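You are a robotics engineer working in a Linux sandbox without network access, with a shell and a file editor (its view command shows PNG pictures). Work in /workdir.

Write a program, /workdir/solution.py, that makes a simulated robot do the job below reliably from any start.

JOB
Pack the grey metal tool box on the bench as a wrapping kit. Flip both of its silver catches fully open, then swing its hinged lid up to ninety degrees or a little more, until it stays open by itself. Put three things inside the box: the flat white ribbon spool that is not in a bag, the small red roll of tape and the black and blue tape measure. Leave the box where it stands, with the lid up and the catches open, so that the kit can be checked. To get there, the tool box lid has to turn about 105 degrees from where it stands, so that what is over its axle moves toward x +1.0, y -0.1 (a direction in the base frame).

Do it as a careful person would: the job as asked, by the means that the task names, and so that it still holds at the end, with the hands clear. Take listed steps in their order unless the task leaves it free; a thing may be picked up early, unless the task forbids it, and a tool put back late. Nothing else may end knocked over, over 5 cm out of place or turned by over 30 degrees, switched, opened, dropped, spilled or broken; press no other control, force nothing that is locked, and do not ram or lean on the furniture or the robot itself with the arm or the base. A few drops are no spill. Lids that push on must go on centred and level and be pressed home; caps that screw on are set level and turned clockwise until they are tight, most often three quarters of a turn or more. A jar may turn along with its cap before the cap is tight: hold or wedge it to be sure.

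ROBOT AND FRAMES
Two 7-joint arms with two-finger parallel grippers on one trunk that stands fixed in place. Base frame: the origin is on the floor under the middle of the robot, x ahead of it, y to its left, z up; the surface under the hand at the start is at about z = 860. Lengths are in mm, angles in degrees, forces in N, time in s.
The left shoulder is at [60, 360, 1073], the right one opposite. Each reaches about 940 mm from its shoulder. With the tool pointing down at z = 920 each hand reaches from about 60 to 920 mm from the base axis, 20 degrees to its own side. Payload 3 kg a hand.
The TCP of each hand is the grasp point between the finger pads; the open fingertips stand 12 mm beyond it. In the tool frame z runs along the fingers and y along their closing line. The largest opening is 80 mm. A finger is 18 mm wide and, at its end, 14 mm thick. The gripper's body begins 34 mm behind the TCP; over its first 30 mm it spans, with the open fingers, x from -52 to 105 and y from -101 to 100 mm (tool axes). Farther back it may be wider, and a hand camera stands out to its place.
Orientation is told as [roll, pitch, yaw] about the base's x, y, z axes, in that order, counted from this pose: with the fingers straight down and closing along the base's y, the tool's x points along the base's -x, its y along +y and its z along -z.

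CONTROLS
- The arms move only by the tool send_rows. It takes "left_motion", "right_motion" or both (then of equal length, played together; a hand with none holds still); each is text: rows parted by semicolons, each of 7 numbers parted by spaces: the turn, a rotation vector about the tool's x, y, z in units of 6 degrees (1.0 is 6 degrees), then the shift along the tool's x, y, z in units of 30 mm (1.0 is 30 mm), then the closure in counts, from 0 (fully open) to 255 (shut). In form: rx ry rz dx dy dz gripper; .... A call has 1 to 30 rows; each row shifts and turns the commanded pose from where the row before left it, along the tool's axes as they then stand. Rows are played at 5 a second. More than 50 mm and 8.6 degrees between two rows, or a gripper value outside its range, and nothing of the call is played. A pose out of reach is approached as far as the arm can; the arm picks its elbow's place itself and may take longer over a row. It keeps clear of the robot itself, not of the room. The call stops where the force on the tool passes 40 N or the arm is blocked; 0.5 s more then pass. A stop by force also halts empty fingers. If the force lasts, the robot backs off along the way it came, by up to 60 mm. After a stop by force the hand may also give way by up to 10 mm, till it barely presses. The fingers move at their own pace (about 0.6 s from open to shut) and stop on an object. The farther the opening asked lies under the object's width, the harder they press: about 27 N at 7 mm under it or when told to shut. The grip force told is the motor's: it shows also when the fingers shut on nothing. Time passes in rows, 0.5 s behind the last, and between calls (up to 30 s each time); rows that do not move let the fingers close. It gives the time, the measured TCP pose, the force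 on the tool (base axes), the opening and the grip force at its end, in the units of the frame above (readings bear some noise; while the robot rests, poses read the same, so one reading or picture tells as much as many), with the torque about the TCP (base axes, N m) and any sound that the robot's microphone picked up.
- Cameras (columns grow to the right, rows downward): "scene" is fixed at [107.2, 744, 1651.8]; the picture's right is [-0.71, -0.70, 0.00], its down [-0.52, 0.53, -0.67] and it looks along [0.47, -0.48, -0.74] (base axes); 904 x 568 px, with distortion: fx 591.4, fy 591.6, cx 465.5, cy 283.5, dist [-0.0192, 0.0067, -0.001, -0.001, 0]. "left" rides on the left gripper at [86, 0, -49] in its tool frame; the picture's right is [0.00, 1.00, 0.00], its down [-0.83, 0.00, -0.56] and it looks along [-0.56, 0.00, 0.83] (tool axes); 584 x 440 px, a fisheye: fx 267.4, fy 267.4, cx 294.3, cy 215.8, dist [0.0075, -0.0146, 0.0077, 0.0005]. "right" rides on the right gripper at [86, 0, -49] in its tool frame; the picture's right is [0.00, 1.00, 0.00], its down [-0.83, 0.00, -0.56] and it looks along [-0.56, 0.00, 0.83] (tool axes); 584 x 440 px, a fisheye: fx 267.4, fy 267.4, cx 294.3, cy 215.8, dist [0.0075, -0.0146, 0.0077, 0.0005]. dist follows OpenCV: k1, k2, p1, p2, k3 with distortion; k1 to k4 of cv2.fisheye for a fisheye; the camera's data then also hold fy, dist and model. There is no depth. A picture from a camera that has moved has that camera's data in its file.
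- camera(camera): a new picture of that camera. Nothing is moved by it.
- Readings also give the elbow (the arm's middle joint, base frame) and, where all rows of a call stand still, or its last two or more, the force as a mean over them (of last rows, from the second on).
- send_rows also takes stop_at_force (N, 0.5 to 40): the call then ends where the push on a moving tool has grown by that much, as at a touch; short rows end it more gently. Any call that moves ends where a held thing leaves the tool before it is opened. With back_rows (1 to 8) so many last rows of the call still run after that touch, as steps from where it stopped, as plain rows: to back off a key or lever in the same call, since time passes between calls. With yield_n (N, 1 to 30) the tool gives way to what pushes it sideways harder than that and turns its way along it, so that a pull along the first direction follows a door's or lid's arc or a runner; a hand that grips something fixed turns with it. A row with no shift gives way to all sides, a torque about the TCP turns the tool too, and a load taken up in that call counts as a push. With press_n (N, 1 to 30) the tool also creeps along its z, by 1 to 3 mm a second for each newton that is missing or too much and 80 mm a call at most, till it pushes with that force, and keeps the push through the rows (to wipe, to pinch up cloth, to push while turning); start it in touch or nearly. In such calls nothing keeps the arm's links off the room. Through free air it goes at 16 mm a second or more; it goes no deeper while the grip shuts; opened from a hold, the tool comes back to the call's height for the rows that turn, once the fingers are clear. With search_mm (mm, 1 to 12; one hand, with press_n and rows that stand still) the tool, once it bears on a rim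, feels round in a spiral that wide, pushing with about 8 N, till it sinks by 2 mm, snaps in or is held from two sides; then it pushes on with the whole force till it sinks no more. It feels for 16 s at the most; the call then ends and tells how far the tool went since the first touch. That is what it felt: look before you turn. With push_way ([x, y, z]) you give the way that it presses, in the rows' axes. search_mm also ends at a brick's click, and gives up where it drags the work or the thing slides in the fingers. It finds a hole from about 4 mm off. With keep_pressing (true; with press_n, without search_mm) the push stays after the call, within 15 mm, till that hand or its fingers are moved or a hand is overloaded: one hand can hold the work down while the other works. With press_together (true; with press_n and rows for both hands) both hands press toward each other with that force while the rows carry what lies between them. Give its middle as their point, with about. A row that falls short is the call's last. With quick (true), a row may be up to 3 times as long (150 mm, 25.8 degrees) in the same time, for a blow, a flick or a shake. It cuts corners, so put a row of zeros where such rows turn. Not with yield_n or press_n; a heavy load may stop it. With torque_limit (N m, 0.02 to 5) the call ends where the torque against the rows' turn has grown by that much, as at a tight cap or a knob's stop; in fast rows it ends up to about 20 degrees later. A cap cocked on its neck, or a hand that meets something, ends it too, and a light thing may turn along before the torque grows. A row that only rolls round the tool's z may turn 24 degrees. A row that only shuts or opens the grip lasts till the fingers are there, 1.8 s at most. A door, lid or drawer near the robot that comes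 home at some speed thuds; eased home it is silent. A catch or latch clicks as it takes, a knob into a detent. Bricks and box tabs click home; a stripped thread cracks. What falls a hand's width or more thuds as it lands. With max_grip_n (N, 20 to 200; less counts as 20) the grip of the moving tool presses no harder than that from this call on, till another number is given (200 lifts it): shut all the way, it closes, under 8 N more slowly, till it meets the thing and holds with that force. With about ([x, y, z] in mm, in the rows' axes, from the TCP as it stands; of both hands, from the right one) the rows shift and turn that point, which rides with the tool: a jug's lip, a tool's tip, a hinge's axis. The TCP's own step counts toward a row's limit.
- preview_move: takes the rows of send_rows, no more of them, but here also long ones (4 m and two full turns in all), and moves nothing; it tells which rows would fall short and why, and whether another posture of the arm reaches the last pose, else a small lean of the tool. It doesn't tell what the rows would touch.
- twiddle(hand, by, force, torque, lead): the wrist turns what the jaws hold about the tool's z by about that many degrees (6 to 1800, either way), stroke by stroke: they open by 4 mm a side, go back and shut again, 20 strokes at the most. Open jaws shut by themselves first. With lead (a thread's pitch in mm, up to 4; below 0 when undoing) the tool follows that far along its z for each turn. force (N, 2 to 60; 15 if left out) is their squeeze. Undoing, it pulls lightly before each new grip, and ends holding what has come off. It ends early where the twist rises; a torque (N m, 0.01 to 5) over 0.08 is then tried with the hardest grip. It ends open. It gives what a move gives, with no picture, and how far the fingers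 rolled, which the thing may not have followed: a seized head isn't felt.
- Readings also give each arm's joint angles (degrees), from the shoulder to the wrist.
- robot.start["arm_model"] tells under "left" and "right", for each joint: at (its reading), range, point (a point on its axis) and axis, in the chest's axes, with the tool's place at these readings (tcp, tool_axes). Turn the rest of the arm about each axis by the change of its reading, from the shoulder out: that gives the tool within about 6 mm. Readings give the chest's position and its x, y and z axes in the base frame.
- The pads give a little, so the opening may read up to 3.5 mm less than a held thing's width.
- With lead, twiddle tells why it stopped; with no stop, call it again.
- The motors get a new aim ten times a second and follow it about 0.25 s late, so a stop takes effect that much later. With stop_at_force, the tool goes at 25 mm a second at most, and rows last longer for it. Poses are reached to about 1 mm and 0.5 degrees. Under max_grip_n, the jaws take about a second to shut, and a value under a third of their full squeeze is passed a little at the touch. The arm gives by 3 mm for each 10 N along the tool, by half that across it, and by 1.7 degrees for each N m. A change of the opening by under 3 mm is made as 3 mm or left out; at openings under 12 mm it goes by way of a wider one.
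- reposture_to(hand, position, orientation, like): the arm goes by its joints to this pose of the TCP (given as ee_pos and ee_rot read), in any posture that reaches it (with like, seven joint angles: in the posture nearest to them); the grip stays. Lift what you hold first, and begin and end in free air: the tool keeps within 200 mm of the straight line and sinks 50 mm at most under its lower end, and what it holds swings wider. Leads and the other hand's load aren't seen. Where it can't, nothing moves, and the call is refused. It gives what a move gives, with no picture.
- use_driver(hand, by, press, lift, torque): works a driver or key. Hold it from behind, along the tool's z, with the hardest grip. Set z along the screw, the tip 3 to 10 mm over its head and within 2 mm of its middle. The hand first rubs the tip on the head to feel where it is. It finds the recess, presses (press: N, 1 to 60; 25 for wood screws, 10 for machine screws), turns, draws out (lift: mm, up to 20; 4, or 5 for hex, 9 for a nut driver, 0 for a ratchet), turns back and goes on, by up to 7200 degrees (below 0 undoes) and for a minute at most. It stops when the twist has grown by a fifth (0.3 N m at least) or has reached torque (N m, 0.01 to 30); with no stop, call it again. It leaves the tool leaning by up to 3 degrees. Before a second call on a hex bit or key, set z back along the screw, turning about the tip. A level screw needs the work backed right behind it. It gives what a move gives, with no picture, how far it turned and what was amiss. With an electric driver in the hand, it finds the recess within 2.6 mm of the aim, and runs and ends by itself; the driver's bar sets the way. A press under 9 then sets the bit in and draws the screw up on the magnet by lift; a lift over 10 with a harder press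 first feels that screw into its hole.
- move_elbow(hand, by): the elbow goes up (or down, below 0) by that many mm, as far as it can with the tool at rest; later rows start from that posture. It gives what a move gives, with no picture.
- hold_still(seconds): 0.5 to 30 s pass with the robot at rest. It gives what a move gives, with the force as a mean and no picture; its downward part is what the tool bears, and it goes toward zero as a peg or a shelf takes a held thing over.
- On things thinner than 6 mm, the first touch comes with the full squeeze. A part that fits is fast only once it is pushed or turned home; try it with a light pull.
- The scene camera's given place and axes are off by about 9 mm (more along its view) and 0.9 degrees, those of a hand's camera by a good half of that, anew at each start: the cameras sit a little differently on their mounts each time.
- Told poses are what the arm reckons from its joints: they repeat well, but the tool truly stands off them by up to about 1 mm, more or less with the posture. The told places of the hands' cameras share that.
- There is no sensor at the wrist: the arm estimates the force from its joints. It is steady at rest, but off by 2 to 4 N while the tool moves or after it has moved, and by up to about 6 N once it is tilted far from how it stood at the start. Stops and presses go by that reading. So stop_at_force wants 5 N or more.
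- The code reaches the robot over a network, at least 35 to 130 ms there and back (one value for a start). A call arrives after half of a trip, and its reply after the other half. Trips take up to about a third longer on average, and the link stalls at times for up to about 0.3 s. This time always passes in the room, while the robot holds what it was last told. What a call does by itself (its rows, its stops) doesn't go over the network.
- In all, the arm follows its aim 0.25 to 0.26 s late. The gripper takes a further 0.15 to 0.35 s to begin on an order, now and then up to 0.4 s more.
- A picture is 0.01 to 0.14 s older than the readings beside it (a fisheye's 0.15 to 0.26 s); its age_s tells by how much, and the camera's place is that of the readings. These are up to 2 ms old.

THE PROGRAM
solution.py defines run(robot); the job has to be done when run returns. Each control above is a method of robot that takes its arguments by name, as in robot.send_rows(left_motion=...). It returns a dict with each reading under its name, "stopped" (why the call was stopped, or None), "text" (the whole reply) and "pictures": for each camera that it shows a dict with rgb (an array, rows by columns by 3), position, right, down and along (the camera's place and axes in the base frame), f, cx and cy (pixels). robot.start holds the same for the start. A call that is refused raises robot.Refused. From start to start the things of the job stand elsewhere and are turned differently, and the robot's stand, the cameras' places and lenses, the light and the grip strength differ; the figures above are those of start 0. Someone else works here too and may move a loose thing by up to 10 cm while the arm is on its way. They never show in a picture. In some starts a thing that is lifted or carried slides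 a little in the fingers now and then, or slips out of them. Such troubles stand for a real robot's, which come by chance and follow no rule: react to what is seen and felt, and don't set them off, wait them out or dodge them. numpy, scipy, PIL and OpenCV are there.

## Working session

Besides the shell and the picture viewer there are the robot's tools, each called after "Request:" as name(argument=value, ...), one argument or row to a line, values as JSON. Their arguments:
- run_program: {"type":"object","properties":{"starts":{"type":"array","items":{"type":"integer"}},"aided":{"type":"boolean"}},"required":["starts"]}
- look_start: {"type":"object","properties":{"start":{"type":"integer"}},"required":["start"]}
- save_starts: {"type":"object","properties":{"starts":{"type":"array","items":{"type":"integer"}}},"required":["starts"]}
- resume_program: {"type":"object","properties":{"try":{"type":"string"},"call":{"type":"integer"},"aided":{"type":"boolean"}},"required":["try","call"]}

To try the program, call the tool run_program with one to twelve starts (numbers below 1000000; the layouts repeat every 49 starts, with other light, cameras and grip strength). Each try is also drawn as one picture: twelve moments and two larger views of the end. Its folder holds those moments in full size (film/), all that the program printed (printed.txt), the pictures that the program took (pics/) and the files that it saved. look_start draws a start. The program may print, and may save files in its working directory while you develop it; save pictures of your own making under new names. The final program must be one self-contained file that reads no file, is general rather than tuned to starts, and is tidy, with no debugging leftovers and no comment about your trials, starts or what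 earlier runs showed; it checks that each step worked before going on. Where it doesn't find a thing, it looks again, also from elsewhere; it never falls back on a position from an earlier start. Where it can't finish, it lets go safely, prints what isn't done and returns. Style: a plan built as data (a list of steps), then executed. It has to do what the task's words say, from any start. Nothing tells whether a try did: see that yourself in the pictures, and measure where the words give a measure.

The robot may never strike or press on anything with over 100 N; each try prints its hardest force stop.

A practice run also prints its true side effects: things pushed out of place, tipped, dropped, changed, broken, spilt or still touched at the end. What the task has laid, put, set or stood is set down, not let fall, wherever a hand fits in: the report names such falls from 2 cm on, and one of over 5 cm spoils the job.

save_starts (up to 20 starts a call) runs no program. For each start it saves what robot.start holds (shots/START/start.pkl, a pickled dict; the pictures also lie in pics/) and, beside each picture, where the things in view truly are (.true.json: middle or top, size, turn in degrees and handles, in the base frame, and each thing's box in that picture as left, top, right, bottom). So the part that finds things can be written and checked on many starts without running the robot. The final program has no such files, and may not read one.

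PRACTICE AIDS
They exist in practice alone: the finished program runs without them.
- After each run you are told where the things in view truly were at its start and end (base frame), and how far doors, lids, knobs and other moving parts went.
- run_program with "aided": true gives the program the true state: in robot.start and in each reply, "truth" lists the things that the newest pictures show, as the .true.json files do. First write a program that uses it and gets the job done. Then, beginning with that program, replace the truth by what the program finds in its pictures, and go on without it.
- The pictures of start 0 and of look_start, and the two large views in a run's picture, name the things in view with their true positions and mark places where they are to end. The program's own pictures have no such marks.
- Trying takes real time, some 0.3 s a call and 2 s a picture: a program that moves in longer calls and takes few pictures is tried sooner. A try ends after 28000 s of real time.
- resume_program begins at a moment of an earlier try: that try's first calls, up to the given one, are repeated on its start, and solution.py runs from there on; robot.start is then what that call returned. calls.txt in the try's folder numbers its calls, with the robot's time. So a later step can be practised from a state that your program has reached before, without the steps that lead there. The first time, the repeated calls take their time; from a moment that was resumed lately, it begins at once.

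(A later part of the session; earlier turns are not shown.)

Request:
run_program(
  starts=[142,139,117,134,112,105,127,111,125,132,103,114],
  aided=true,
)

```text
start 142: the program ran to its end; ended at 337 s after 162 calls; force stops 0; side effects: none; picture: runs/011_start142/film.png
truly, at the start (base frame, mm): left tool box catch middle [639.0, -207.0, 980.0], turned to 0.0 degrees (shut 0.0, open 80.0); right tool box catch middle [512.0, -3.0, 980.0], turned to 0.0 degrees (shut 0.0, open 80.0); tool box lid middle [484.0, -155.0, 1000.0], turned to -0.0 degrees (shut 0.0, open 105.0); ribbon spool middle [827.0, 397.0, 872.0], turned -90.0 degrees; insulating tape middle [255.0, 370.0, 869.0], turned 10.0 degrees; tool box middle [484.0, -155.0, 920.0], turned 122.0 degrees; tape measure middle [251.0, -53.0, 893.0], turned -105.0 degrees; barcode scanner trigger middle [768.0, -429.0, 985.0], turned to -0.0 degrees (shut 0.0, open 12.0); barcode scanner middle [780.0, -460.0, 956.0], turned -160.0 degrees; small white box middle [598.0, 133.0, 890.0], turned -81.0 degrees
truly, at the end (base frame, mm): left tool box catch middle [645.0, -218.0, 959.0], turned to 80.0 degrees (shut 0.0, open 80.0); right tool box catch middle [518.0, -14.0, 959.0], turned to 80.0 degrees (shut 0.0, open 80.0); tool box lid middle [362.0, -231.0, 1069.0], turned to 105.0 degrees (shut 0.0, open 105.0); ribbon spool middle [548.0, -244.0, 876.0], turned -119.0 degrees; insulating tape middle [440.0, -92.0, 873.0], turned 64.0 degrees; tool box middle [483.0, -155.0, 920.0], turned 122.0 degrees; tape measure middle [521.0, -131.0, 897.0], turned -148.0 degrees
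truly, parts that move: left tool box catch turns from 0 (shut) to 80 (open) degrees: 0 at the start, 0 to 80 on the way, 80 at the end; right tool box catch turns from 0 (shut) to 80 (open) degrees: 0 at the start, 0 to 80 on the way, 80 at the end; tool box lid turns from 0 (shut) to 105 (open) degrees: -0 at the start, -0 to 105 on the way, 105 at the end; barcode scanner trigger turns from 0 (shut) to 12 (open) degrees: -0 at the start, -0 to -0 on the way, -0 at the end; parcel scale tare button slides from 0 (shut) to 2 (open) mm: -0 at the start, -0 to -0 on the way, -0 at the end; left carton flap turns from 0 (shut) to 190 (open) degrees: -0 at the start, -0 to -0 on the way, -0 at the end; right carton flap turns from 0 (shut) to 190 (open) degrees: -0 at the start, -0 to -0 on the way, -0 at the end; clamshell lid turns from 0 (shut) to 170 (open) degrees: -0 at the start, -0 to -0 on the way, -0 at the end
done: look over the bench 54.6
done: make room for the lid 100.3
done: open the first catch 127.7
done: open the second catch 150.2
done: raise the lid 182.2
done: pack the ribbon spool 227.2
done: pack the roll of tape 272.2
done: pack the tape measure 316.7
done: check the kit and withdraw 337.3

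start 139: the program ran to its end; ended at 281 s after 134 calls; force stops 0; side effects: none; picture: runs/011_start139/film.png
truly, at the start (base frame, mm): left tool box catch middle [677.0, -304.0, 980.0], turned to 0.0 degrees (shut 0.0, open 80.0); right tool box catch middle [662.0, -65.0, 980.0], turned to 0.0 degrees (shut 0.0, open 80.0); tool box lid middle [565.0, -185.0, 1000.0], turned to -0.0 degrees (shut 0.0, open 105.0); ribbon spool middle [827.0, 397.0, 872.0], turned -90.0 degrees; insulating tape middle [388.0, 363.0, 869.0], turned -101.0 degrees; tool box middle [565.0, -185.0, 920.0], turned 94.0 degrees; tape measure middle [434.0, 48.0, 893.0], turned -5.0 degrees; small white box middle [598.0, 134.0, 890.0], turned -81.0 degrees; packing tape roll middle [754.0, 2.0, 896.0], turned -90.0 degrees; bagged pink case middle [754.0, 195.0, 876.0], turned -70.0 degrees; bagged tool handle middle [548.0, 272.0, 871.0], turned -54.0 degrees; bagged strap middle [699.0, 322.0, 869.0], turned -78.0 degrees; left carton flap middle [998.0, 10.0, 1062.0], turned to -0.0 degrees (shut 0.0, open 190.0)
truly, at the end (base frame, mm): left tool box catch middle [678.0, -317.0, 959.0], turned to 80.0 degrees (shut 0.0, open 80.0); right tool box catch middle [661.0, -77.0, 959.0], turned to 80.0 degrees (shut 0.0, open 80.0); tool box lid middle [421.0, -195.0, 1069.0], turned to 105.0 degrees (shut 0.0, open 105.0); ribbon spool middle [563.0, -77.0, 876.0], turned 4.0 degrees; tool box top [564.0, -185.0, 864.0], turned 94.0 degrees; insulating tape middle [565.0, -246.0, 873.0], turned -4.0 degrees; tool box middle [564.0, -185.0, 920.0], turned 94.0 degrees; tape measure middle [534.0, -188.0, 897.0], turned -176.0 degrees
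truly, parts that move: left tool box catch turns from 0 (shut) to 80 (open) degrees: 0 at the start, 0 to 80 on the way, 80 at the end; right tool box catch turns from 0 (shut) to 80 (open) degrees: 0 at the start, 0 to 80 on the way, 80 at the end; tool box lid turns from 0 (shut) to 105 (open) degrees: -0 at the start, -0 to 105 on the way, 105 at the end; left carton flap turns from 0 (shut) to 190 (open) degrees: -0 at the start, -0 to -0 on the way, -0 at the end; parcel scale tare button slides from 0 (shut) to 2 (open) mm: -0 at the start, -0 to -0 on the way, -0 at the end; right carton flap turns from 0 (shut) to 190 (open) degrees: -0 at the start, -0 to -0 on the way, -0 at the end; barcode scanner trigger turns from 0 (shut) to 12 (open) degrees: -0 at the start, -0 to -0 on the way, -0 at the end; clamshell lid turns from 0 (shut) to 170 (open) degrees: -0 at the start, -0 to -0 on the way, -0 at the end
done: look over the bench 53.0
done: make room for the lid 53.0
done: open the first catch 75.1
done: open the second catch 97.4
done: raise the lid 128.5
done: pack the ribbon spool 176.8
done: pack the roll of tape 229.0
done: pack the tape measure 268.1
done: check the kit and withdraw 281.1

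start 117: the program ran to its end; ended at 232 s after 115 calls; force stops 0; side effects: none; picture: runs/011_start117/film.png
truly, at the start (base frame, mm): left tool box catch middle [853.0, -104.0, 980.0], turned to 0.0 degrees (shut 0.0, open 80.0); right tool box catch middle [613.0, -102.0, 980.0], turned to 0.0 degrees (shut 0.0, open 80.0); tool box lid middle [726.0, -207.0, 1000.0], turned to -0.0 degrees (shut 0.0, open 105.0); ribbon spool middle [927.0, 447.0, 872.0], turned -90.0 degrees; insulating tape middle [333.0, 491.0, 869.0], turned 115.0 degrees; tool box middle [726.0, -207.0, 920.0], turned 180.0 degrees; tape measure middle [341.0, 252.0, 893.0], turned 173.0 degrees; barcode scanner trigger middle [868.0, -379.0, 985.0], turned to -0.0 degrees (shut 0.0, open 12.0); barcode scanner middle [880.0, -410.0, 956.0], turned -160.0 degrees
truly, at the end (base frame, mm): left tool box catch middle [865.0, -103.0, 959.0], turned to 80.0 degrees (shut 0.0, open 80.0); right tool box catch middle [625.0, -104.0, 959.0], turned to 80.0 degrees (shut 0.0, open 80.0); tool box lid middle [726.0, -351.0, 1069.0], turned to 105.0 degrees (shut 0.0, open 105.0); ribbon spool middle [618.0, -207.0, 876.0], turned 153.0 degrees; tool box top [726.0, -208.0, 864.0], turned -180.0 degrees; insulating tape middle [224.0, 52.0, 55.0], turned -36.0 degrees; tool box middle [726.0, -208.0, 920.0], turned -180.0 degrees; tape measure middle [341.0, 252.0, 893.0], turned 173.0 degrees
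truly, parts that move: left tool box catch turns from 0 (shut) to 80 (open) degrees: 0 at the start, 0 to 80 on the way, 80 at the end; right tool box catch turns from 0 (shut) to 80 (open) degrees: 0 at the start, 0 to 80 on the way, 80 at the end; tool box lid turns from 0 (shut) to 105 (open) degrees: -0 at the start, -0 to 105 on the way, 105 at the end; barcode scanner trigger turns from 0 (shut) to 12 (open) degrees: -0 at the start, -0 to -0 on the way, -0 at the end; parcel scale tare button slides from 0 (shut) to 2 (open) mm: -0 at the start, -0 to -0 on the way, -0 at the end; right carton flap turns from 0 (shut) to 190 (open) degrees: -0 at the start, -0 to -0 on the way, -0 at the end; left carton flap turns from 0 (shut) to 190 (open) degrees: -0 at the start, -0 to -0 on the way, -0 at the end; terminal scrap key slides from 0 (shut) to 2 (open) mm: -0 at the start, -0 to -0 on the way, -0 at the end
done: look over the bench 51.8
done: make room for the lid 51.8
done: open the first catch 73.2
done: open the second catch 94.2
done: raise the lid 125.7
done: pack the ribbon spool 175.9
setback (pack the roll of tape): neither arm can carry the roll of tape
setback (pack the roll of tape): neither arm can carry the roll of tape
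setback (pack the roll of tape): neither arm can carry the roll of tape
setback (pack the roll of tape): neither arm can carry the roll of tape
not done: pack the roll of tape

start 134: the program ran to its end; ended at 275 s after 136 calls; force stops 0; side effects: none; picture: runs/011_start134/film.png
truly, at the start (base frame, mm): left tool box catch middle [313.0, -314.0, 980.0], turned to 0.0 degrees (shut 0.0, open 80.0); right tool box catch middle [540.0, -390.0, 980.0], turned to 0.0 degrees (shut 0.0, open 80.0); tool box lid middle [465.0, -255.0, 1000.0], turned to -0.0 degrees (shut 0.0, open 105.0); ribbon spool middle [827.0, 447.0, 872.0], turned -90.0 degrees; insulating tape middle [325.0, 394.0, 869.0], turned -155.0 degrees; tool box middle [465.0, -255.0, 920.0], turned -18.0 degrees; tape measure middle [261.0, 138.0, 893.0], turned -16.0 degrees; small white box middle [598.0, 183.0, 890.0], turned -81.0 degrees; packing tape roll middle [754.0, 52.0, 896.0], turned -90.0 degrees; barcode scanner trigger middle [768.0, -379.0, 985.0], turned to -0.0 degrees (shut 0.0, open 12.0); barcode scanner middle [780.0, -410.0, 956.0], turned -160.0 degrees; parcel scale middle [570.0, -510.0, 869.0], turned -90.0 degrees; parcel scale tare button middle [484.0, -565.0, 879.0], slid to -0.0 (shut 0.0, open 2.0); bagged pink case middle [754.0, 245.0, 876.0], turned -70.0 degrees
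truly, at the end (base frame, mm): left tool box catch middle [300.0, -311.0, 959.0], turned to 80.0 degrees (shut 0.0, open 80.0); right tool box catch middle [528.0, -386.0, 959.0], turned to 80.0 degrees (shut 0.0, open 80.0); tool box lid middle [510.0, -119.0, 1069.0], turned to 105.0 degrees (shut 0.0, open 105.0); ribbon spool middle [354.0, -227.0, 876.0], turned 99.0 degrees; tool box top [465.0, -256.0, 864.0], turned -18.0 degrees; insulating tape middle [545.0, -261.0, 873.0], turned 29.0 degrees; tool box middle [465.0, -256.0, 920.0], turned -18.0 degrees; tape measure middle [451.0, -297.0, 897.0], turned 72.0 degrees
truly, parts that move: left tool box catch turns from 0 (shut) to 80 (open) degrees: 0 at the start, 0 to 80 on the way, 80 at the end; right tool box catch turns from 0 (shut) to 80 (open) degrees: 0 at the start, 0 to 80 on the way, 80 at the end; tool box lid turns from 0 (shut) to 105 (open) degrees: -0 at the start, -0 to 105 on the way, 105 at the end; barcode scanner trigger turns from 0 (shut) to 12 (open) degrees: -0 at the start, -0 to -0 on the way, -0 at the end; parcel scale tare button slides from 0 (shut) to 2 (open) mm: -0 at the start, -0 to -0 on the way, -0 at the end; right carton flap turns from 0 (shut) to 190 (open) degrees: -0 at the start, -0 to -0 on the way, -0 at the end; terminal void key slides from 0 (shut) to 2 (open) mm: -0 at the start, -0 to -0 on the way, -0 at the end; terminal scrap key slides from 0 (shut) to 2 (open) mm: -0 at the start, -0 to -0 on the way, -0 at the end
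done: look over the bench 58.0
done: make room for the lid 58.0
done: open the first catch 80.1
done: open the second catch 101.9
done: raise the lid 130.2
done: pack the ribbon spool 176.6
done: pack the roll of tape 224.5
done: pack the tape measure 267.5
done: check the kit and withdraw 274.7

start 112: the program ran to its end; ended at 327 s after 171 calls; force stops 0; side effects: none; picture: runs/011_start112/film.png
truly, at the start (base frame, mm): left tool box catch middle [768.0, -141.0, 980.0], turned to 0.0 degrees (shut 0.0, open 80.0); right tool box catch middle [528.0, -131.0, 980.0], turned to 0.0 degrees (shut 0.0, open 80.0); tool box lid middle [638.0, -240.0, 1000.0], turned to -0.0 degrees (shut 0.0, open 105.0); ribbon spool middle [827.0, 397.0, 872.0], turned -90.0 degrees; insulating tape middle [270.0, 342.0, 869.0], turned -118.0 degrees; tool box middle [638.0, -240.0, 920.0], turned 178.0 degrees; tape measure middle [220.0, 236.0, 893.0], turned -146.0 degrees; small white box middle [598.0, 134.0, 890.0], turned -81.0 degrees; bagged tool handle middle [548.0, 272.0, 871.0], turned -54.0 degrees; bagged pink case middle [754.0, 195.0, 876.0], turned -70.0 degrees
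truly, at the end (base frame, mm): left tool box catch middle [781.0, -141.0, 959.0], turned to 80.0 degrees (shut 0.0, open 80.0); right tool box catch middle [541.0, -133.0, 959.0], turned to 80.0 degrees (shut 0.0, open 80.0); tool box lid middle [633.0, -384.0, 1069.0], turned to 105.0 degrees (shut 0.0, open 105.0); ribbon spool middle [530.0, -223.0, 876.0], turned 80.0 degrees; insulating tape middle [715.0, -262.0, 873.0], turned 134.0 degrees; tool box middle [638.0, -240.0, 920.0], turned 178.0 degrees; tape measure middle [639.0, -200.0, 897.0], turned 80.0 degrees
truly, parts that move: left tool box catch turns from 0 (shut) to 80 (open) degrees: 0 at the start, 0 to 80 on the way, 80 at the end; right tool box catch turns from 0 (shut) to 80 (open) degrees: 0 at the start, 0 to 80 on the way, 80 at the end; tool box lid turns from 0 (shut) to 105 (open) degrees: -0 at the start, -0 to 105 on the way, 105 at the end; parcel scale tare button slides from 0 (shut) to 2 (open) mm: -0 at the start, -0 to -0 on the way, -0 at the end; barcode scanner trigger turns from 0 (shut) to 12 (open) degrees: -0 at the start, -0 to -0 on the way, -0 at the end; right carton flap turns from 0 (shut) to 190 (open) degrees: -0 at the start, -0 to -0 on the way, -0 at the end; left carton flap turns from 0 (shut) to 190 (open) degrees: -0 at the start, -0 to -0 on the way, -0 at the end; terminal repair key slides from 0 (shut) to 2 (open) mm: -0 at the start, -0 to -0 on the way, -0 at the end
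done: look over the bench 51.4
done: make room for the lid 51.4
done: open the first catch 72.7
done: open the second catch 93.4
done: raise the lid 125.5
setback (pack the ribbon spool): the left hand fell short of its aim (stopped in row 8 (left hand): the held thing left the tool; the commanded pose is now the measured one)
done: pack the ribbon spool 199.2
setback (pack the roll of tape): the right hand fell short of its aim (stopped in row 5 (right hand): the held thing left the tool; the commanded pose is now the measured one)
done: pack the roll of tape 284.1
done: pack the tape measure 318.6
done: check the kit and withdraw 326.8

start 105: the program ran to its end; ended at 281 s after 138 calls; force stops 0; side effects: none; picture: runs/011_start105/film.png
truly, at the start (base frame, mm): left tool box catch middle [519.0, -37.0, 980.0], turned to 0.0 degrees (shut 0.0, open 80.0); right tool box catch middle [396.0, -244.0, 980.0], turned to 0.0 degrees (shut 0.0, open 80.0); tool box lid middle [544.0, -199.0, 1000.0], turned to -0.0 degrees (shut 0.0, open 105.0); ribbon spool middle [877.0, 347.0, 872.0], turned -90.0 degrees; insulating tape middle [350.0, 388.0, 869.0], turned -80.0 degrees; tool box middle [544.0, -199.0, 920.0], turned -121.0 degrees; tape measure middle [396.0, 87.0, 893.0], turned -37.0 degrees; small white box middle [648.0, 84.0, 890.0], turned -81.0 degrees; bagged tool handle middle [598.0, 222.0, 871.0], turned -54.0 degrees
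truly, at the end (base frame, mm): left tool box catch middle [526.0, -26.0, 959.0], turned to 80.0 degrees (shut 0.0, open 80.0); right tool box catch middle [403.0, -232.0, 959.0], turned to 80.0 degrees (shut 0.0, open 80.0); tool box lid middle [667.0, -272.0, 1069.0], turned to 105.0 degrees (shut 0.0, open 105.0); ribbon spool middle [592.0, -102.0, 876.0], turned -32.0 degrees; tool box top [544.0, -199.0, 864.0], turned -121.0 degrees; insulating tape middle [522.0, -275.0, 873.0], turned -70.0 degrees; tool box middle [544.0, -199.0, 920.0], turned -121.0 degrees; tape measure middle [505.0, -176.0, 897.0], turned -31.0 degrees
truly, parts that move: left tool box catch turns from 0 (shut) to 80 (open) degrees: 0 at the start, 0 to 80 on the way, 80 at the end; right tool box catch turns from 0 (shut) to 80 (open) degrees: 0 at the start, 0 to 80 on the way, 80 at the end; tool box lid turns from 0 (shut) to 105 (open) degrees: -0 at the start, -0 to 105 on the way, 105 at the end; parcel scale tare button slides from 0 (shut) to 2 (open) mm: -0 at the start, -0 to -0 on the way, -0 at the end; barcode scanner trigger turns from 0 (shut) to 12 (open) degrees: -0 at the start, -0 to -0 on the way, -0 at the end; right carton flap turns from 0 (shut) to 190 (open) degrees: -0 at the start, -0 to -0 on the way, -0 at the end; terminal void key slides from 0 (shut) to 2 (open) mm: -0 at the start, -0 to -0 on the way, -0 at the end; terminal scrap key slides from 0 (shut) to 2 (open) mm: -0 at the start, -0 to -0 on the way, -0 at the end
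done: look over the bench 54.3
done: make room for the lid 54.3
done: open the first catch 75.6
done: open the second catch 96.9
done: raise the lid 130.7
done: pack the ribbon spool 178.5
done: pack the roll of tape 223.1
done: pack the tape measure 264.3
done: check the kit and withdraw 281.4

start 127: the program ran to its end; ended at 433 s after 213 calls; force stops 0; side effects: none; picture: runs/011_start127/film.png
truly, at the start (base frame, mm): left tool box catch middle [711.0, -303.0, 980.0], turned to 0.0 degrees (shut 0.0, open 80.0); right tool box catch middle [697.0, -63.0, 980.0], turned to 0.0 degrees (shut 0.0, open 80.0); tool box lid middle [600.0, -183.0, 1000.0], turned to -0.0 degrees (shut 0.0, open 105.0); ribbon spool middle [927.0, 347.0, 872.0], turned -90.0 degrees; insulating tape middle [327.0, 338.0, 869.0], turned -73.0 degrees; tool box middle [600.0, -183.0, 920.0], turned 93.0 degrees; tape measure middle [363.0, -55.0, 893.0], turned 45.0 degrees
truly, at the end (base frame, mm): left tool box catch middle [711.0, -313.0, 959.0], turned to 80.0 degrees (shut 0.0, open 80.0); right tool box catch middle [694.0, -74.0, 959.0], turned to 80.0 degrees (shut 0.0, open 80.0); tool box lid middle [454.0, -192.0, 1069.0], turned to 105.0 degrees (shut 0.0, open 105.0); ribbon spool middle [582.0, -77.0, 876.0], turned 113.0 degrees; tool box top [597.0, -182.0, 864.0], turned 94.0 degrees; insulating tape middle [604.0, -105.0, 897.0], turned -46.0 degrees; tool box middle [597.0, -182.0, 920.0], turned 94.0 degrees; tape measure middle [596.0, -203.0, 897.0], turned 175.0 degrees
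truly, parts that move: left tool box catch turns from 0 (shut) to 80 (open) degrees: 0 at the start, 0 to 80 on the way, 80 at the end; right tool box catch turns from 0 (shut) to 80 (open) degrees: 0 at the start, 0 to 80 on the way, 80 at the end; tool box lid turns from 0 (shut) to 105 (open) degrees: -0 at the start, -0 to 105 on the way, 105 at the end; right carton flap turns from 0 (shut) to 190 (open) degrees: -0 at the start, -0 to -0 on the way, -0 at the end; barcode scanner trigger turns from 0 (shut) to 12 (open) degrees: -0 at the start, -0 to -0 on the way, -0 at the end; left carton flap turns from 0 (shut) to 190 (open) degrees: -0 at the start, -0 to -0 on the way, -0 at the end; terminal scrap key slides from 0 (shut) to 2 (open) mm: -0 at the start, -0 to -0 on the way, -0 at the end; terminal repair key slides from 0 (shut) to 2 (open) mm: -0 at the start, -0 to -0 on the way, -0 at the end
done: look over the bench 49.2
setback (make room for the lid): the tape measure has slipped out
done: make room for the lid 94.6
done: open the first catch 116.8
done: open the second catch 139.1
done: raise the lid 170.0
setback (pack the ribbon spool): the left hand fell short of its aim (stopped in row 5 (left hand): the held thing left the tool; the commanded pose is now the measured one)
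setback (pack the ribbon spool): the left hand fell short of its aim (stopped in row 2 (left hand): the force on the tool changed by as much as was asked; the commanded pose now lies on the row's line, as far along as the tool got)
done: pack the ribbon spool 272.2
done: pack the roll of tape 370.6
done: pack the tape measure 420.6
done: check the kit and withdraw 433.4

start 111: the program ran to its end; ended at 260 s after 134 calls; force stops 0; side effects: none; picture: runs/011_start111/film.png
truly, at the start (base frame, mm): left tool box catch middle [456.0, -148.0, 980.0], turned to 0.0 degrees (shut 0.0, open 80.0); right tool box catch middle [561.0, -364.0, 980.0], turned to 0.0 degrees (shut 0.0, open 80.0); tool box lid middle [605.0, -216.0, 1000.0], turned to -0.0 degrees (shut 0.0, open 105.0); ribbon spool middle [927.0, 347.0, 872.0], turned -90.0 degrees; insulating tape middle [343.0, 428.0, 869.0], turned 89.0 degrees; tool box middle [605.0, -216.0, 920.0], turned -64.0 degrees; tape measure middle [346.0, 310.0, 893.0], turned -107.0 degrees; barcode scanner trigger middle [869.0, -478.0, 985.0], turned to -0.0 degrees (shut 0.0, open 12.0); barcode scanner middle [880.0, -510.0, 956.0], turned -160.0 degrees
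truly, at the end (base frame, mm): left tool box catch middle [451.0, -137.0, 959.0], turned to 80.0 degrees (shut 0.0, open 80.0); right tool box catch middle [556.0, -353.0, 959.0], turned to 80.0 degrees (shut 0.0, open 80.0); tool box lid middle [734.0, -154.0, 1069.0], turned to 105.0 degrees (shut 0.0, open 105.0); ribbon spool middle [568.0, -115.0, 876.0], turned -54.0 degrees; tool box top [605.0, -216.0, 864.0], turned -64.0 degrees; insulating tape middle [631.0, -289.0, 873.0], turned 56.0 degrees; tool box middle [605.0, -216.0, 920.0], turned -64.0 degrees; tape measure middle [567.0, -235.0, 897.0], turned 26.0 degrees
truly, parts that move: left tool box catch turns from 0 (shut) to 80 (open) degrees: 0 at the start, 0 to 80 on the way, 80 at the end; right tool box catch turns from 0 (shut) to 80 (open) degrees: 0 at the start, 0 to 80 on the way, 80 at the end; tool box lid turns from 0 (shut) to 105 (open) degrees: -0 at the start, -0 to 105 on the way, 105 at the end; barcode scanner trigger turns from 0 (shut) to 12 (open) degrees: -0 at the start, -0 to -0 on the way, -0 at the end; right carton flap turns from 0 (shut) to 190 (open) degrees: -0 at the start, -0 to -0 on the way, -0 at the end; left carton flap turns from 0 (shut) to 190 (open) degrees: -0 at the start, -0 to -0 on the way, -0 at the end; terminal repair key slides from 0 (shut) to 2 (open) mm: -0 at the start, -0 to -0 on the way, -0 at the end; terminal scrap key slides from 0 (shut) to 2 (open) mm: -0 at the start, -0 to -0 on the way, -0 at the end
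done: look over the bench 51.2
done: make room for the lid 51.2
done: open the first catch 72.4
done: open the second catch 93.5
done: raise the lid 123.9
done: pack the ribbon spool 170.2
done: pack the roll of tape 214.7
done: pack the tape measure 252.1
done: check the kit and withdraw 260.2

start 125: the program ran to its end; ended at 350 s after 175 calls; force stops 0; side effects: none; picture: runs/011_start125/film.png
truly, at the start (base frame, mm): left tool box catch middle [522.0, -344.0, 980.0], turned to 0.0 degrees (shut 0.0, open 80.0); right tool box catch middle [755.0, -400.0, 980.0], turned to 0.0 degrees (shut 0.0, open 80.0); tool box lid middle [669.0, -272.0, 1000.0], turned to -0.0 degrees (shut 0.0, open 105.0); ribbon spool middle [927.0, 347.0, 872.0], turned -90.0 degrees; insulating tape middle [397.0, 470.0, 869.0], turned -122.0 degrees; tool box middle [669.0, -272.0, 920.0], turned -14.0 degrees; tape measure middle [513.0, 64.0, 893.0], turned 61.0 degrees; small white box middle [698.0, 84.0, 890.0], turned -81.0 degrees; bagged tool handle middle [648.0, 222.0, 871.0], turned -54.0 degrees
truly, at the end (base frame, mm): left tool box catch middle [508.0, -340.0, 959.0], turned to 80.0 degrees (shut 0.0, open 80.0); right tool box catch middle [741.0, -397.0, 959.0], turned to 80.0 degrees (shut 0.0, open 80.0); tool box lid middle [702.0, -133.0, 1069.0], turned to 105.0 degrees (shut 0.0, open 105.0); ribbon spool middle [561.0, -253.0, 876.0], turned -54.0 degrees; tool box top [668.0, -272.0, 864.0], turned -14.0 degrees; insulating tape middle [736.0, -319.0, 873.0], turned -174.0 degrees; tool box middle [668.0, -272.0, 920.0], turned -14.0 degrees; tape measure middle [658.0, -312.0, 897.0], turned 76.0 degrees
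truly, parts that move: left tool box catch turns from 0 (shut) to 80 (open) degrees: 0 at the start, 0 to 80 on the way, 80 at the end; right tool box catch turns from 0 (shut) to 80 (open) degrees: 0 at the start, 0 to 80 on the way, 80 at the end; tool box lid turns from 0 (shut) to 105 (open) degrees: -0 at the start, -0 to 105 on the way, 105 at the end; left carton flap turns from 0 (shut) to 190 (open) degrees: -0 at the start, -0 to -0 on the way, -0 at the end; right carton flap turns from 0 (shut) to 190 (open) degrees: -0 at the start, -0 to -0 on the way, -0 at the end; parcel scale tare button slides from 0 (shut) to 2 (open) mm: -0 at the start, -0 to -0 on the way, -0 at the end; barcode scanner trigger turns from 0 (shut) to 12 (open) degrees: -0 at the start, -0 to -0 on the way, -0 at the end; clamshell lid turns from 0 (shut) to 170 (open) degrees: -0 at the start, -0 to -0 on the way, -0 at the end
done: look over the bench 53.9
done: make room for the lid 53.9
done: open the first catch 75.3
done: open the second catch 96.7
done: raise the lid 122.4
done: pack the ribbon spool 218.5
done: pack the roll of tape 304.3
done: pack the tape measure 341.3
done: check the kit and withdraw 349.9

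start 132: the program ran to its end; ended at 288 s after 144 calls; force stops 0; side effects: none; picture: runs/011_start132/film.png
truly, at the start (base frame, mm): left tool box catch middle [662.0, -353.0, 980.0], turned to 0.0 degrees (shut 0.0, open 80.0); right tool box catch middle [657.0, -113.0, 980.0], turned to 0.0 degrees (shut 0.0, open 80.0); tool box lid middle [555.0, -229.0, 1000.0], turned to -0.0 degrees (shut 0.0, open 105.0); ribbon spool middle [827.0, 347.0, 872.0], turned -90.0 degrees; insulating tape middle [283.0, 468.0, 869.0], turned -147.0 degrees; tool box middle [555.0, -229.0, 920.0], turned 91.0 degrees; tape measure middle [229.0, -88.0, 893.0], turned -149.0 degrees; small white box middle [598.0, 83.0, 890.0], turned -81.0 degrees; barcode scanner trigger middle [768.0, -479.0, 985.0], turned to -0.0 degrees (shut 0.0, open 12.0); barcode scanner middle [780.0, -510.0, 956.0], turned -160.0 degrees; bagged tool handle middle [548.0, 222.0, 871.0], turned -54.0 degrees; packing tape roll middle [754.0, -48.0, 896.0], turned -90.0 degrees; bagged pink case middle [754.0, 145.0, 876.0], turned -70.0 degrees; parcel scale middle [570.0, -610.0, 869.0], turned -90.0 degrees; parcel scale tare button middle [484.0, -665.0, 879.0], slid to -0.0 (shut 0.0, open 2.0)
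truly, at the end (base frame, mm): left tool box catch middle [662.0, -366.0, 959.0], turned to 80.0 degrees (shut 0.0, open 80.0); right tool box catch middle [657.0, -126.0, 959.0], turned to 80.0 degrees (shut 0.0, open 80.0); tool box lid middle [412.0, -232.0, 1069.0], turned to 105.0 degrees (shut 0.0, open 105.0); ribbon spool middle [559.0, -121.0, 876.0], turned 4.0 degrees; insulating tape middle [552.0, -280.0, 873.0], turned -56.0 degrees; tool box middle [555.0, -230.0, 920.0], turned 91.0 degrees; tape measure middle [558.0, -205.0, 895.0], turned 174.0 degrees
truly, parts that move: left tool box catch turns from 0 (shut) to 80 (open) degrees: 0 at the start, 0 to 80 on the way, 80 at the end; right tool box catch turns from 0 (shut) to 80 (open) degrees: 0 at the start, 0 to 80 on the way, 80 at the end; tool box lid turns from 0 (shut) to 105 (open) degrees: -0 at the start, -0 to 105 on the way, 105 at the end; barcode scanner trigger turns from 0 (shut) to 12 (open) degrees: -0 at the start, -0 to -0 on the way, -0 at the end; parcel scale tare button slides from 0 (shut) to 2 (open) mm: -0 at the start, -0 to -0 on the way, -0 at the end; right carton flap turns from 0 (shut) to 190 (open) degrees: -0 at the start, -0 to -0 on the way, -0 at the end; terminal void key slides from 0 (shut) to 2 (open) mm: -0 at the start, -0 to -0 on the way, -0 at the end; left carton flap turns from 0 (shut) to 190 (open) degrees: -0 at the start, -0 to -0 on the way, -0 at the end
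done: look over the bench 49.4
done: make room for the lid 49.4
done: open the first catch 70.6
done: open the second catch 92.4
done: raise the lid 123.1
done: pack the ribbon spool 171.2
setback (pack the roll of tape): the roll of tape has been moved
done: pack the roll of tape 238.2
done: pack the tape measure 275.6
done: check the kit and withdraw 288.4

start 103: the program ran to its end; ended at 385 s after 195 calls; force stops 0; side effects: none; picture: runs/011_start103/film.png
truly, at the start (base frame, mm): left tool box catch middle [468.0, -413.0, 980.0], turned to 0.0 degrees (shut 0.0, open 80.0); right tool box catch middle [698.0, -344.0, 980.0], turned to 0.0 degrees (shut 0.0, open 80.0); tool box lid middle [559.0, -277.0, 1000.0], turned to -0.0 degrees (shut 0.0, open 105.0); ribbon spool middle [827.0, 347.0, 872.0], turned -90.0 degrees; insulating tape middle [397.0, 288.0, 869.0], turned 97.0 degrees; tool box middle [559.0, -277.0, 920.0], turned 17.0 degrees; tape measure middle [228.0, 186.0, 893.0], turned 22.0 degrees; small white box middle [598.0, 83.0, 890.0], turned -81.0 degrees; parcel scale tare button middle [484.0, -665.0, 879.0], slid to -0.0 (shut 0.0, open 2.0); parcel scale middle [570.0, -610.0, 869.0], turned -90.0 degrees; barcode scanner trigger middle [768.0, -479.0, 985.0], turned to -0.0 degrees (shut 0.0, open 12.0); barcode scanner middle [780.0, -510.0, 956.0], turned -160.0 degrees
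truly, at the end (base frame, mm): left tool box catch middle [456.0, -417.0, 959.0], turned to 80.0 degrees (shut 0.0, open 80.0); right tool box catch middle [686.0, -348.0, 959.0], turned to 80.0 degrees (shut 0.0, open 80.0); tool box lid middle [518.0, -140.0, 1069.0], turned to 105.0 degrees (shut 0.0, open 105.0); ribbon spool middle [458.0, -313.0, 876.0], turned -133.0 degrees; tool box top [559.0, -277.0, 864.0], turned 17.0 degrees; insulating tape middle [639.0, -282.0, 873.0], turned -72.0 degrees; tool box middle [559.0, -277.0, 920.0], turned 17.0 degrees; tape measure middle [609.0, -12.0, 876.0], turned 80.0 degrees; small white box middle [598.0, 84.0, 890.0], turned -81.0 degrees; packing tape roll middle [754.0, -48.0, 896.0], turned -90.0 degrees; bagged tool handle middle [548.0, 222.0, 871.0], turned -54.0 degrees; bagged pink case middle [754.0, 145.0, 876.0], turned -70.0 degrees; bagged strap middle [699.0, 272.0, 869.0], turned -77.0 degrees
truly, parts that move: left tool box catch turns from 0 (shut) to 80 (open) degrees: 0 at the start, 0 to 80 on the way, 80 at the end; right tool box catch turns from 0 (shut) to 80 (open) degrees: 0 at the start, 0 to 80 on the way, 80 at the end; tool box lid turns from 0 (shut) to 105 (open) degrees: -0 at the start, -0 to 105 on the way, 105 at the end; parcel scale tare button slides from 0 (shut) to 2 (open) mm: -0 at the start, -0 to -0 on the way, -0 at the end; barcode scanner trigger turns from 0 (shut) to 12 (open) degrees: -0 at the start, -0 to -0 on the way, -0 at the end; right carton flap turns from 0 (shut) to 190 (open) degrees: -0 at the start, -0 to -0 on the way, -0 at the end; terminal void key slides from 0 (shut) to 2 (open) mm: -0 at the start, -0 to -0 on the way, -0 at the end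; terminal scrap key slides from 0 (shut) to 2 (open) mm: -0 at the start, -0 to -0 on the way, -0 at the end
done: look over the bench 54.1
done: make room for the lid 54.1
done: open the first catch 75.6
done: open the second catch 97.2
done: raise the lid 129.1
done: pack the ribbon spool 221.8
done: pack the roll of tape 261.8
setback (pack the tape measure): the right arm was stopped on its way (stopped (right hand): the held thing left the tool; the commanded pose is now the measured one)
setback (pack the tape measure): the fingers did not close on the tape measure
setback (pack the tape measure): the fingers did not close on the tape measure
setback (pack the tape measure): the fingers did not close on the tape measure
not done: pack the tape measure

start 114: the program ran to its end; ended at 267 s after 130 calls; force stops 0; side effects: none; picture: runs/011_start114/film.png
truly, at the start (base frame, mm): left tool box catch middle [399.0, -252.0, 980.0], turned to 0.0 degrees (shut 0.0, open 80.0); right tool box catch middle [440.0, -488.0, 980.0], turned to 0.0 degrees (shut 0.0, open 80.0); tool box lid middle [523.0, -358.0, 1000.0], turned to -0.0 degrees (shut 0.0, open 105.0); ribbon spool middle [877.0, 297.0, 872.0], turned -90.0 degrees; insulating tape middle [430.0, 400.0, 869.0], turned 104.0 degrees; tool box middle [523.0, -358.0, 920.0], turned -80.0 degrees; tape measure middle [296.0, 102.0, 893.0], turned 74.0 degrees
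truly, at the end (base frame, mm): left tool box catch middle [396.0, -240.0, 959.0], turned to 80.0 degrees (shut 0.0, open 80.0); right tool box catch middle [438.0, -476.0, 959.0], turned to 80.0 degrees (shut 0.0, open 80.0); tool box lid middle [664.0, -334.0, 1069.0], turned to 105.0 degrees (shut 0.0, open 105.0); ribbon spool middle [497.0, -253.0, 876.0], turned 21.0 degrees; tool box top [523.0, -359.0, 864.0], turned -80.0 degrees; insulating tape middle [529.0, -437.0, 873.0], turned 60.0 degrees; tool box middle [523.0, -359.0, 920.0], turned -80.0 degrees; tape measure middle [479.0, -366.0, 897.0], turned 10.0 degrees
truly, parts that move: left tool box catch turns from 0 (shut) to 80 (open) degrees: 0 at the start, 0 to 80 on the way, 80 at the end; right tool box catch turns from 0 (shut) to 80 (open) degrees: 0 at the start, 0 to 80 on the way, 80 at the end; tool box lid turns from 0 (shut) to 105 (open) degrees: -0 at the start, -0 to 105 on the way, 105 at the end; parcel scale tare button slides from 0 (shut) to 2 (open) mm: -0 at the start, -0 to -0 on the way, -0 at the end; barcode scanner trigger turns from 0 (shut) to 12 (open) degrees: -0 at the start, -0 to -0 on the way, -0 at the end; right carton flap turns from 0 (shut) to 190 (open) degrees: -0 at the start, -0 to -0 on the way, -0 at the end; terminal void key slides from 0 (shut) to 2 (open) mm: -0 at the start, -0 to -0 on the way, -0 at the end; terminal scrap key slides from 0 (shut) to 2 (open) mm: -0 at the start, -0 to -0 on the way, -0 at the end
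done: look over the bench 58.2
done: make room for the lid 58.2
done: open the first catch 78.6
done: open the second catch 99.9
done: raise the lid 127.2
done: pack the ribbon spool 175.3
done: pack the roll of tape 220.7
done: pack the tape measure 257.6
done: check the kit and withdraw 266.5
```

```bash
cd /workdir && ls -la . src dev && wc -l src/* dev/*.py && ls runs
```

```text
.:
total 80
drwxr-xr-x  8 agent agent  4096 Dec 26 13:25 .
drwxr-xr-x 22 root  root   4096 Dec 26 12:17 ..
drwxr-xr-x  2 agent agent  4096 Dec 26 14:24 dev
drwxr-xr-x  2 agent agent  4096 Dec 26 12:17 pics
drwxr-xr-x 24 agent agent  4096 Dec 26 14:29 runs
drwxr-xr-x 62 agent agent  4096 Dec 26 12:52 shots
-rw-r--r--  1 agent agent 48390 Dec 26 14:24 solution.py
drwxr-xr-x  2 agent agent  4096 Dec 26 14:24 src
drwxr-xr-x  3 agent agent  4096 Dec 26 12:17 start0

dev:
total 5212
drwxr-xr-x 2 agent agent    4096 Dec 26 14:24 .
drwxr-xr-x 8 agent agent    4096 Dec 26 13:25 ..
-rw-r--r-- 1 agent agent     139 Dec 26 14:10 build_aided.sh
-rw-r--r-- 1 agent agent    2229 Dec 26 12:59 common.py
-rw-r--r-- 1 agent agent    1515 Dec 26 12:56 e1.py
-rw-r--r-- 1 agent agent    2027 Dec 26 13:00 e2.py
-rw-r--r-- 1 agent agent     807 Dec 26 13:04 e3.py
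-rw-r--r-- 1 agent agent    1974 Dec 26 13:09 e4.py
-rw-r--r-- 1 agent agent    1782 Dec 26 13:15 e5.py
-rw-r--r-- 1 agent agent    2346 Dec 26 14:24 eyes_aided.py
-rw-r--r-- 1 agent agent    1443 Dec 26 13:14 feas.py
-rw-r--r-- 1 agent agent    2629 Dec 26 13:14 feas2.py
-rw-r--r-- 1 agent agent    2987 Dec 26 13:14 kin0.py
-rw-r--r-- 1 agent agent    2603 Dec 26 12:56 lib0.py
-rw-r--r-- 1 agent agent 3457436 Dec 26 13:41 m0.png
-rw-r--r-- 1 agent agent 1784582 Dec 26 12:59 m1.png
-rw-r--r-- 1 agent agent    5305 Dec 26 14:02 mock.py
-rw-r--r-- 1 agent agent     666 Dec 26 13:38 survey_only.py
-rw-r--r-- 1 agent agent     922 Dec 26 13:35 t2.py
-rw-r--r-- 1 agent agent     992 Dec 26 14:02 t3.py
-rw-r--r-- 1 agent agent    1250 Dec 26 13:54 t4.py
-rw-r--r-- 1 agent agent     687 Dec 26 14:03 t5.py
-rw-r--r-- 1 agent agent    1915 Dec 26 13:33 t_plan.py

src:
total 60
drwxr-xr-x 2 agent agent  4096 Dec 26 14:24 .
drwxr-xr-x 8 agent agent  4096 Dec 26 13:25 ..
-rw-r--r-- 1 agent agent  4436 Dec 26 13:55 00_head.py
-rw-r--r-- 1 agent agent  7547 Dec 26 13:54 10_arm.py
-rw-r--r-- 1 agent agent  3357 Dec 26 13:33 20_rig.py
-rw-r--r-- 1 agent agent  3922 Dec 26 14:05 30_world.py
-rw-r--r-- 1 agent agent 15456 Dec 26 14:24 40_plan.py
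-rw-r--r-- 1 agent agent 11326 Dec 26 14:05 70_job.py
  132 src/00_head.py
  140 src/10_arm.py
   70 src/20_rig.py
  102 src/30_world.py
  288 src/40_plan.py
  276 src/70_job.py
   42 dev/common.py
   23 dev/e1.py
   37 dev/e2.py
   15 dev/e3.py
   33 dev/e4.py
   22 dev/e5.py
   43 dev/eyes_aided.py
   22 dev/feas.py
   38 dev/feas2.py
   47 dev/kin0.py
   47 dev/lib0.py
   76 dev/mock.py
   16 dev/survey_only.py
   15 dev/t2.py
   16 dev/t3.py
   21 dev/t4.py
   12 dev/t5.py
   30 dev/t_plan.py
 1563 total
004_start0
005_start0
006_start2
007_start0
008_start0
009_start0
009_start21
010_start0
010_start21
010_start3
011_start103
011_start105
011_start111
011_start112
011_start114
011_start117
011_start125
011_start127
011_start132
011_start134
011_start139
011_start142
```

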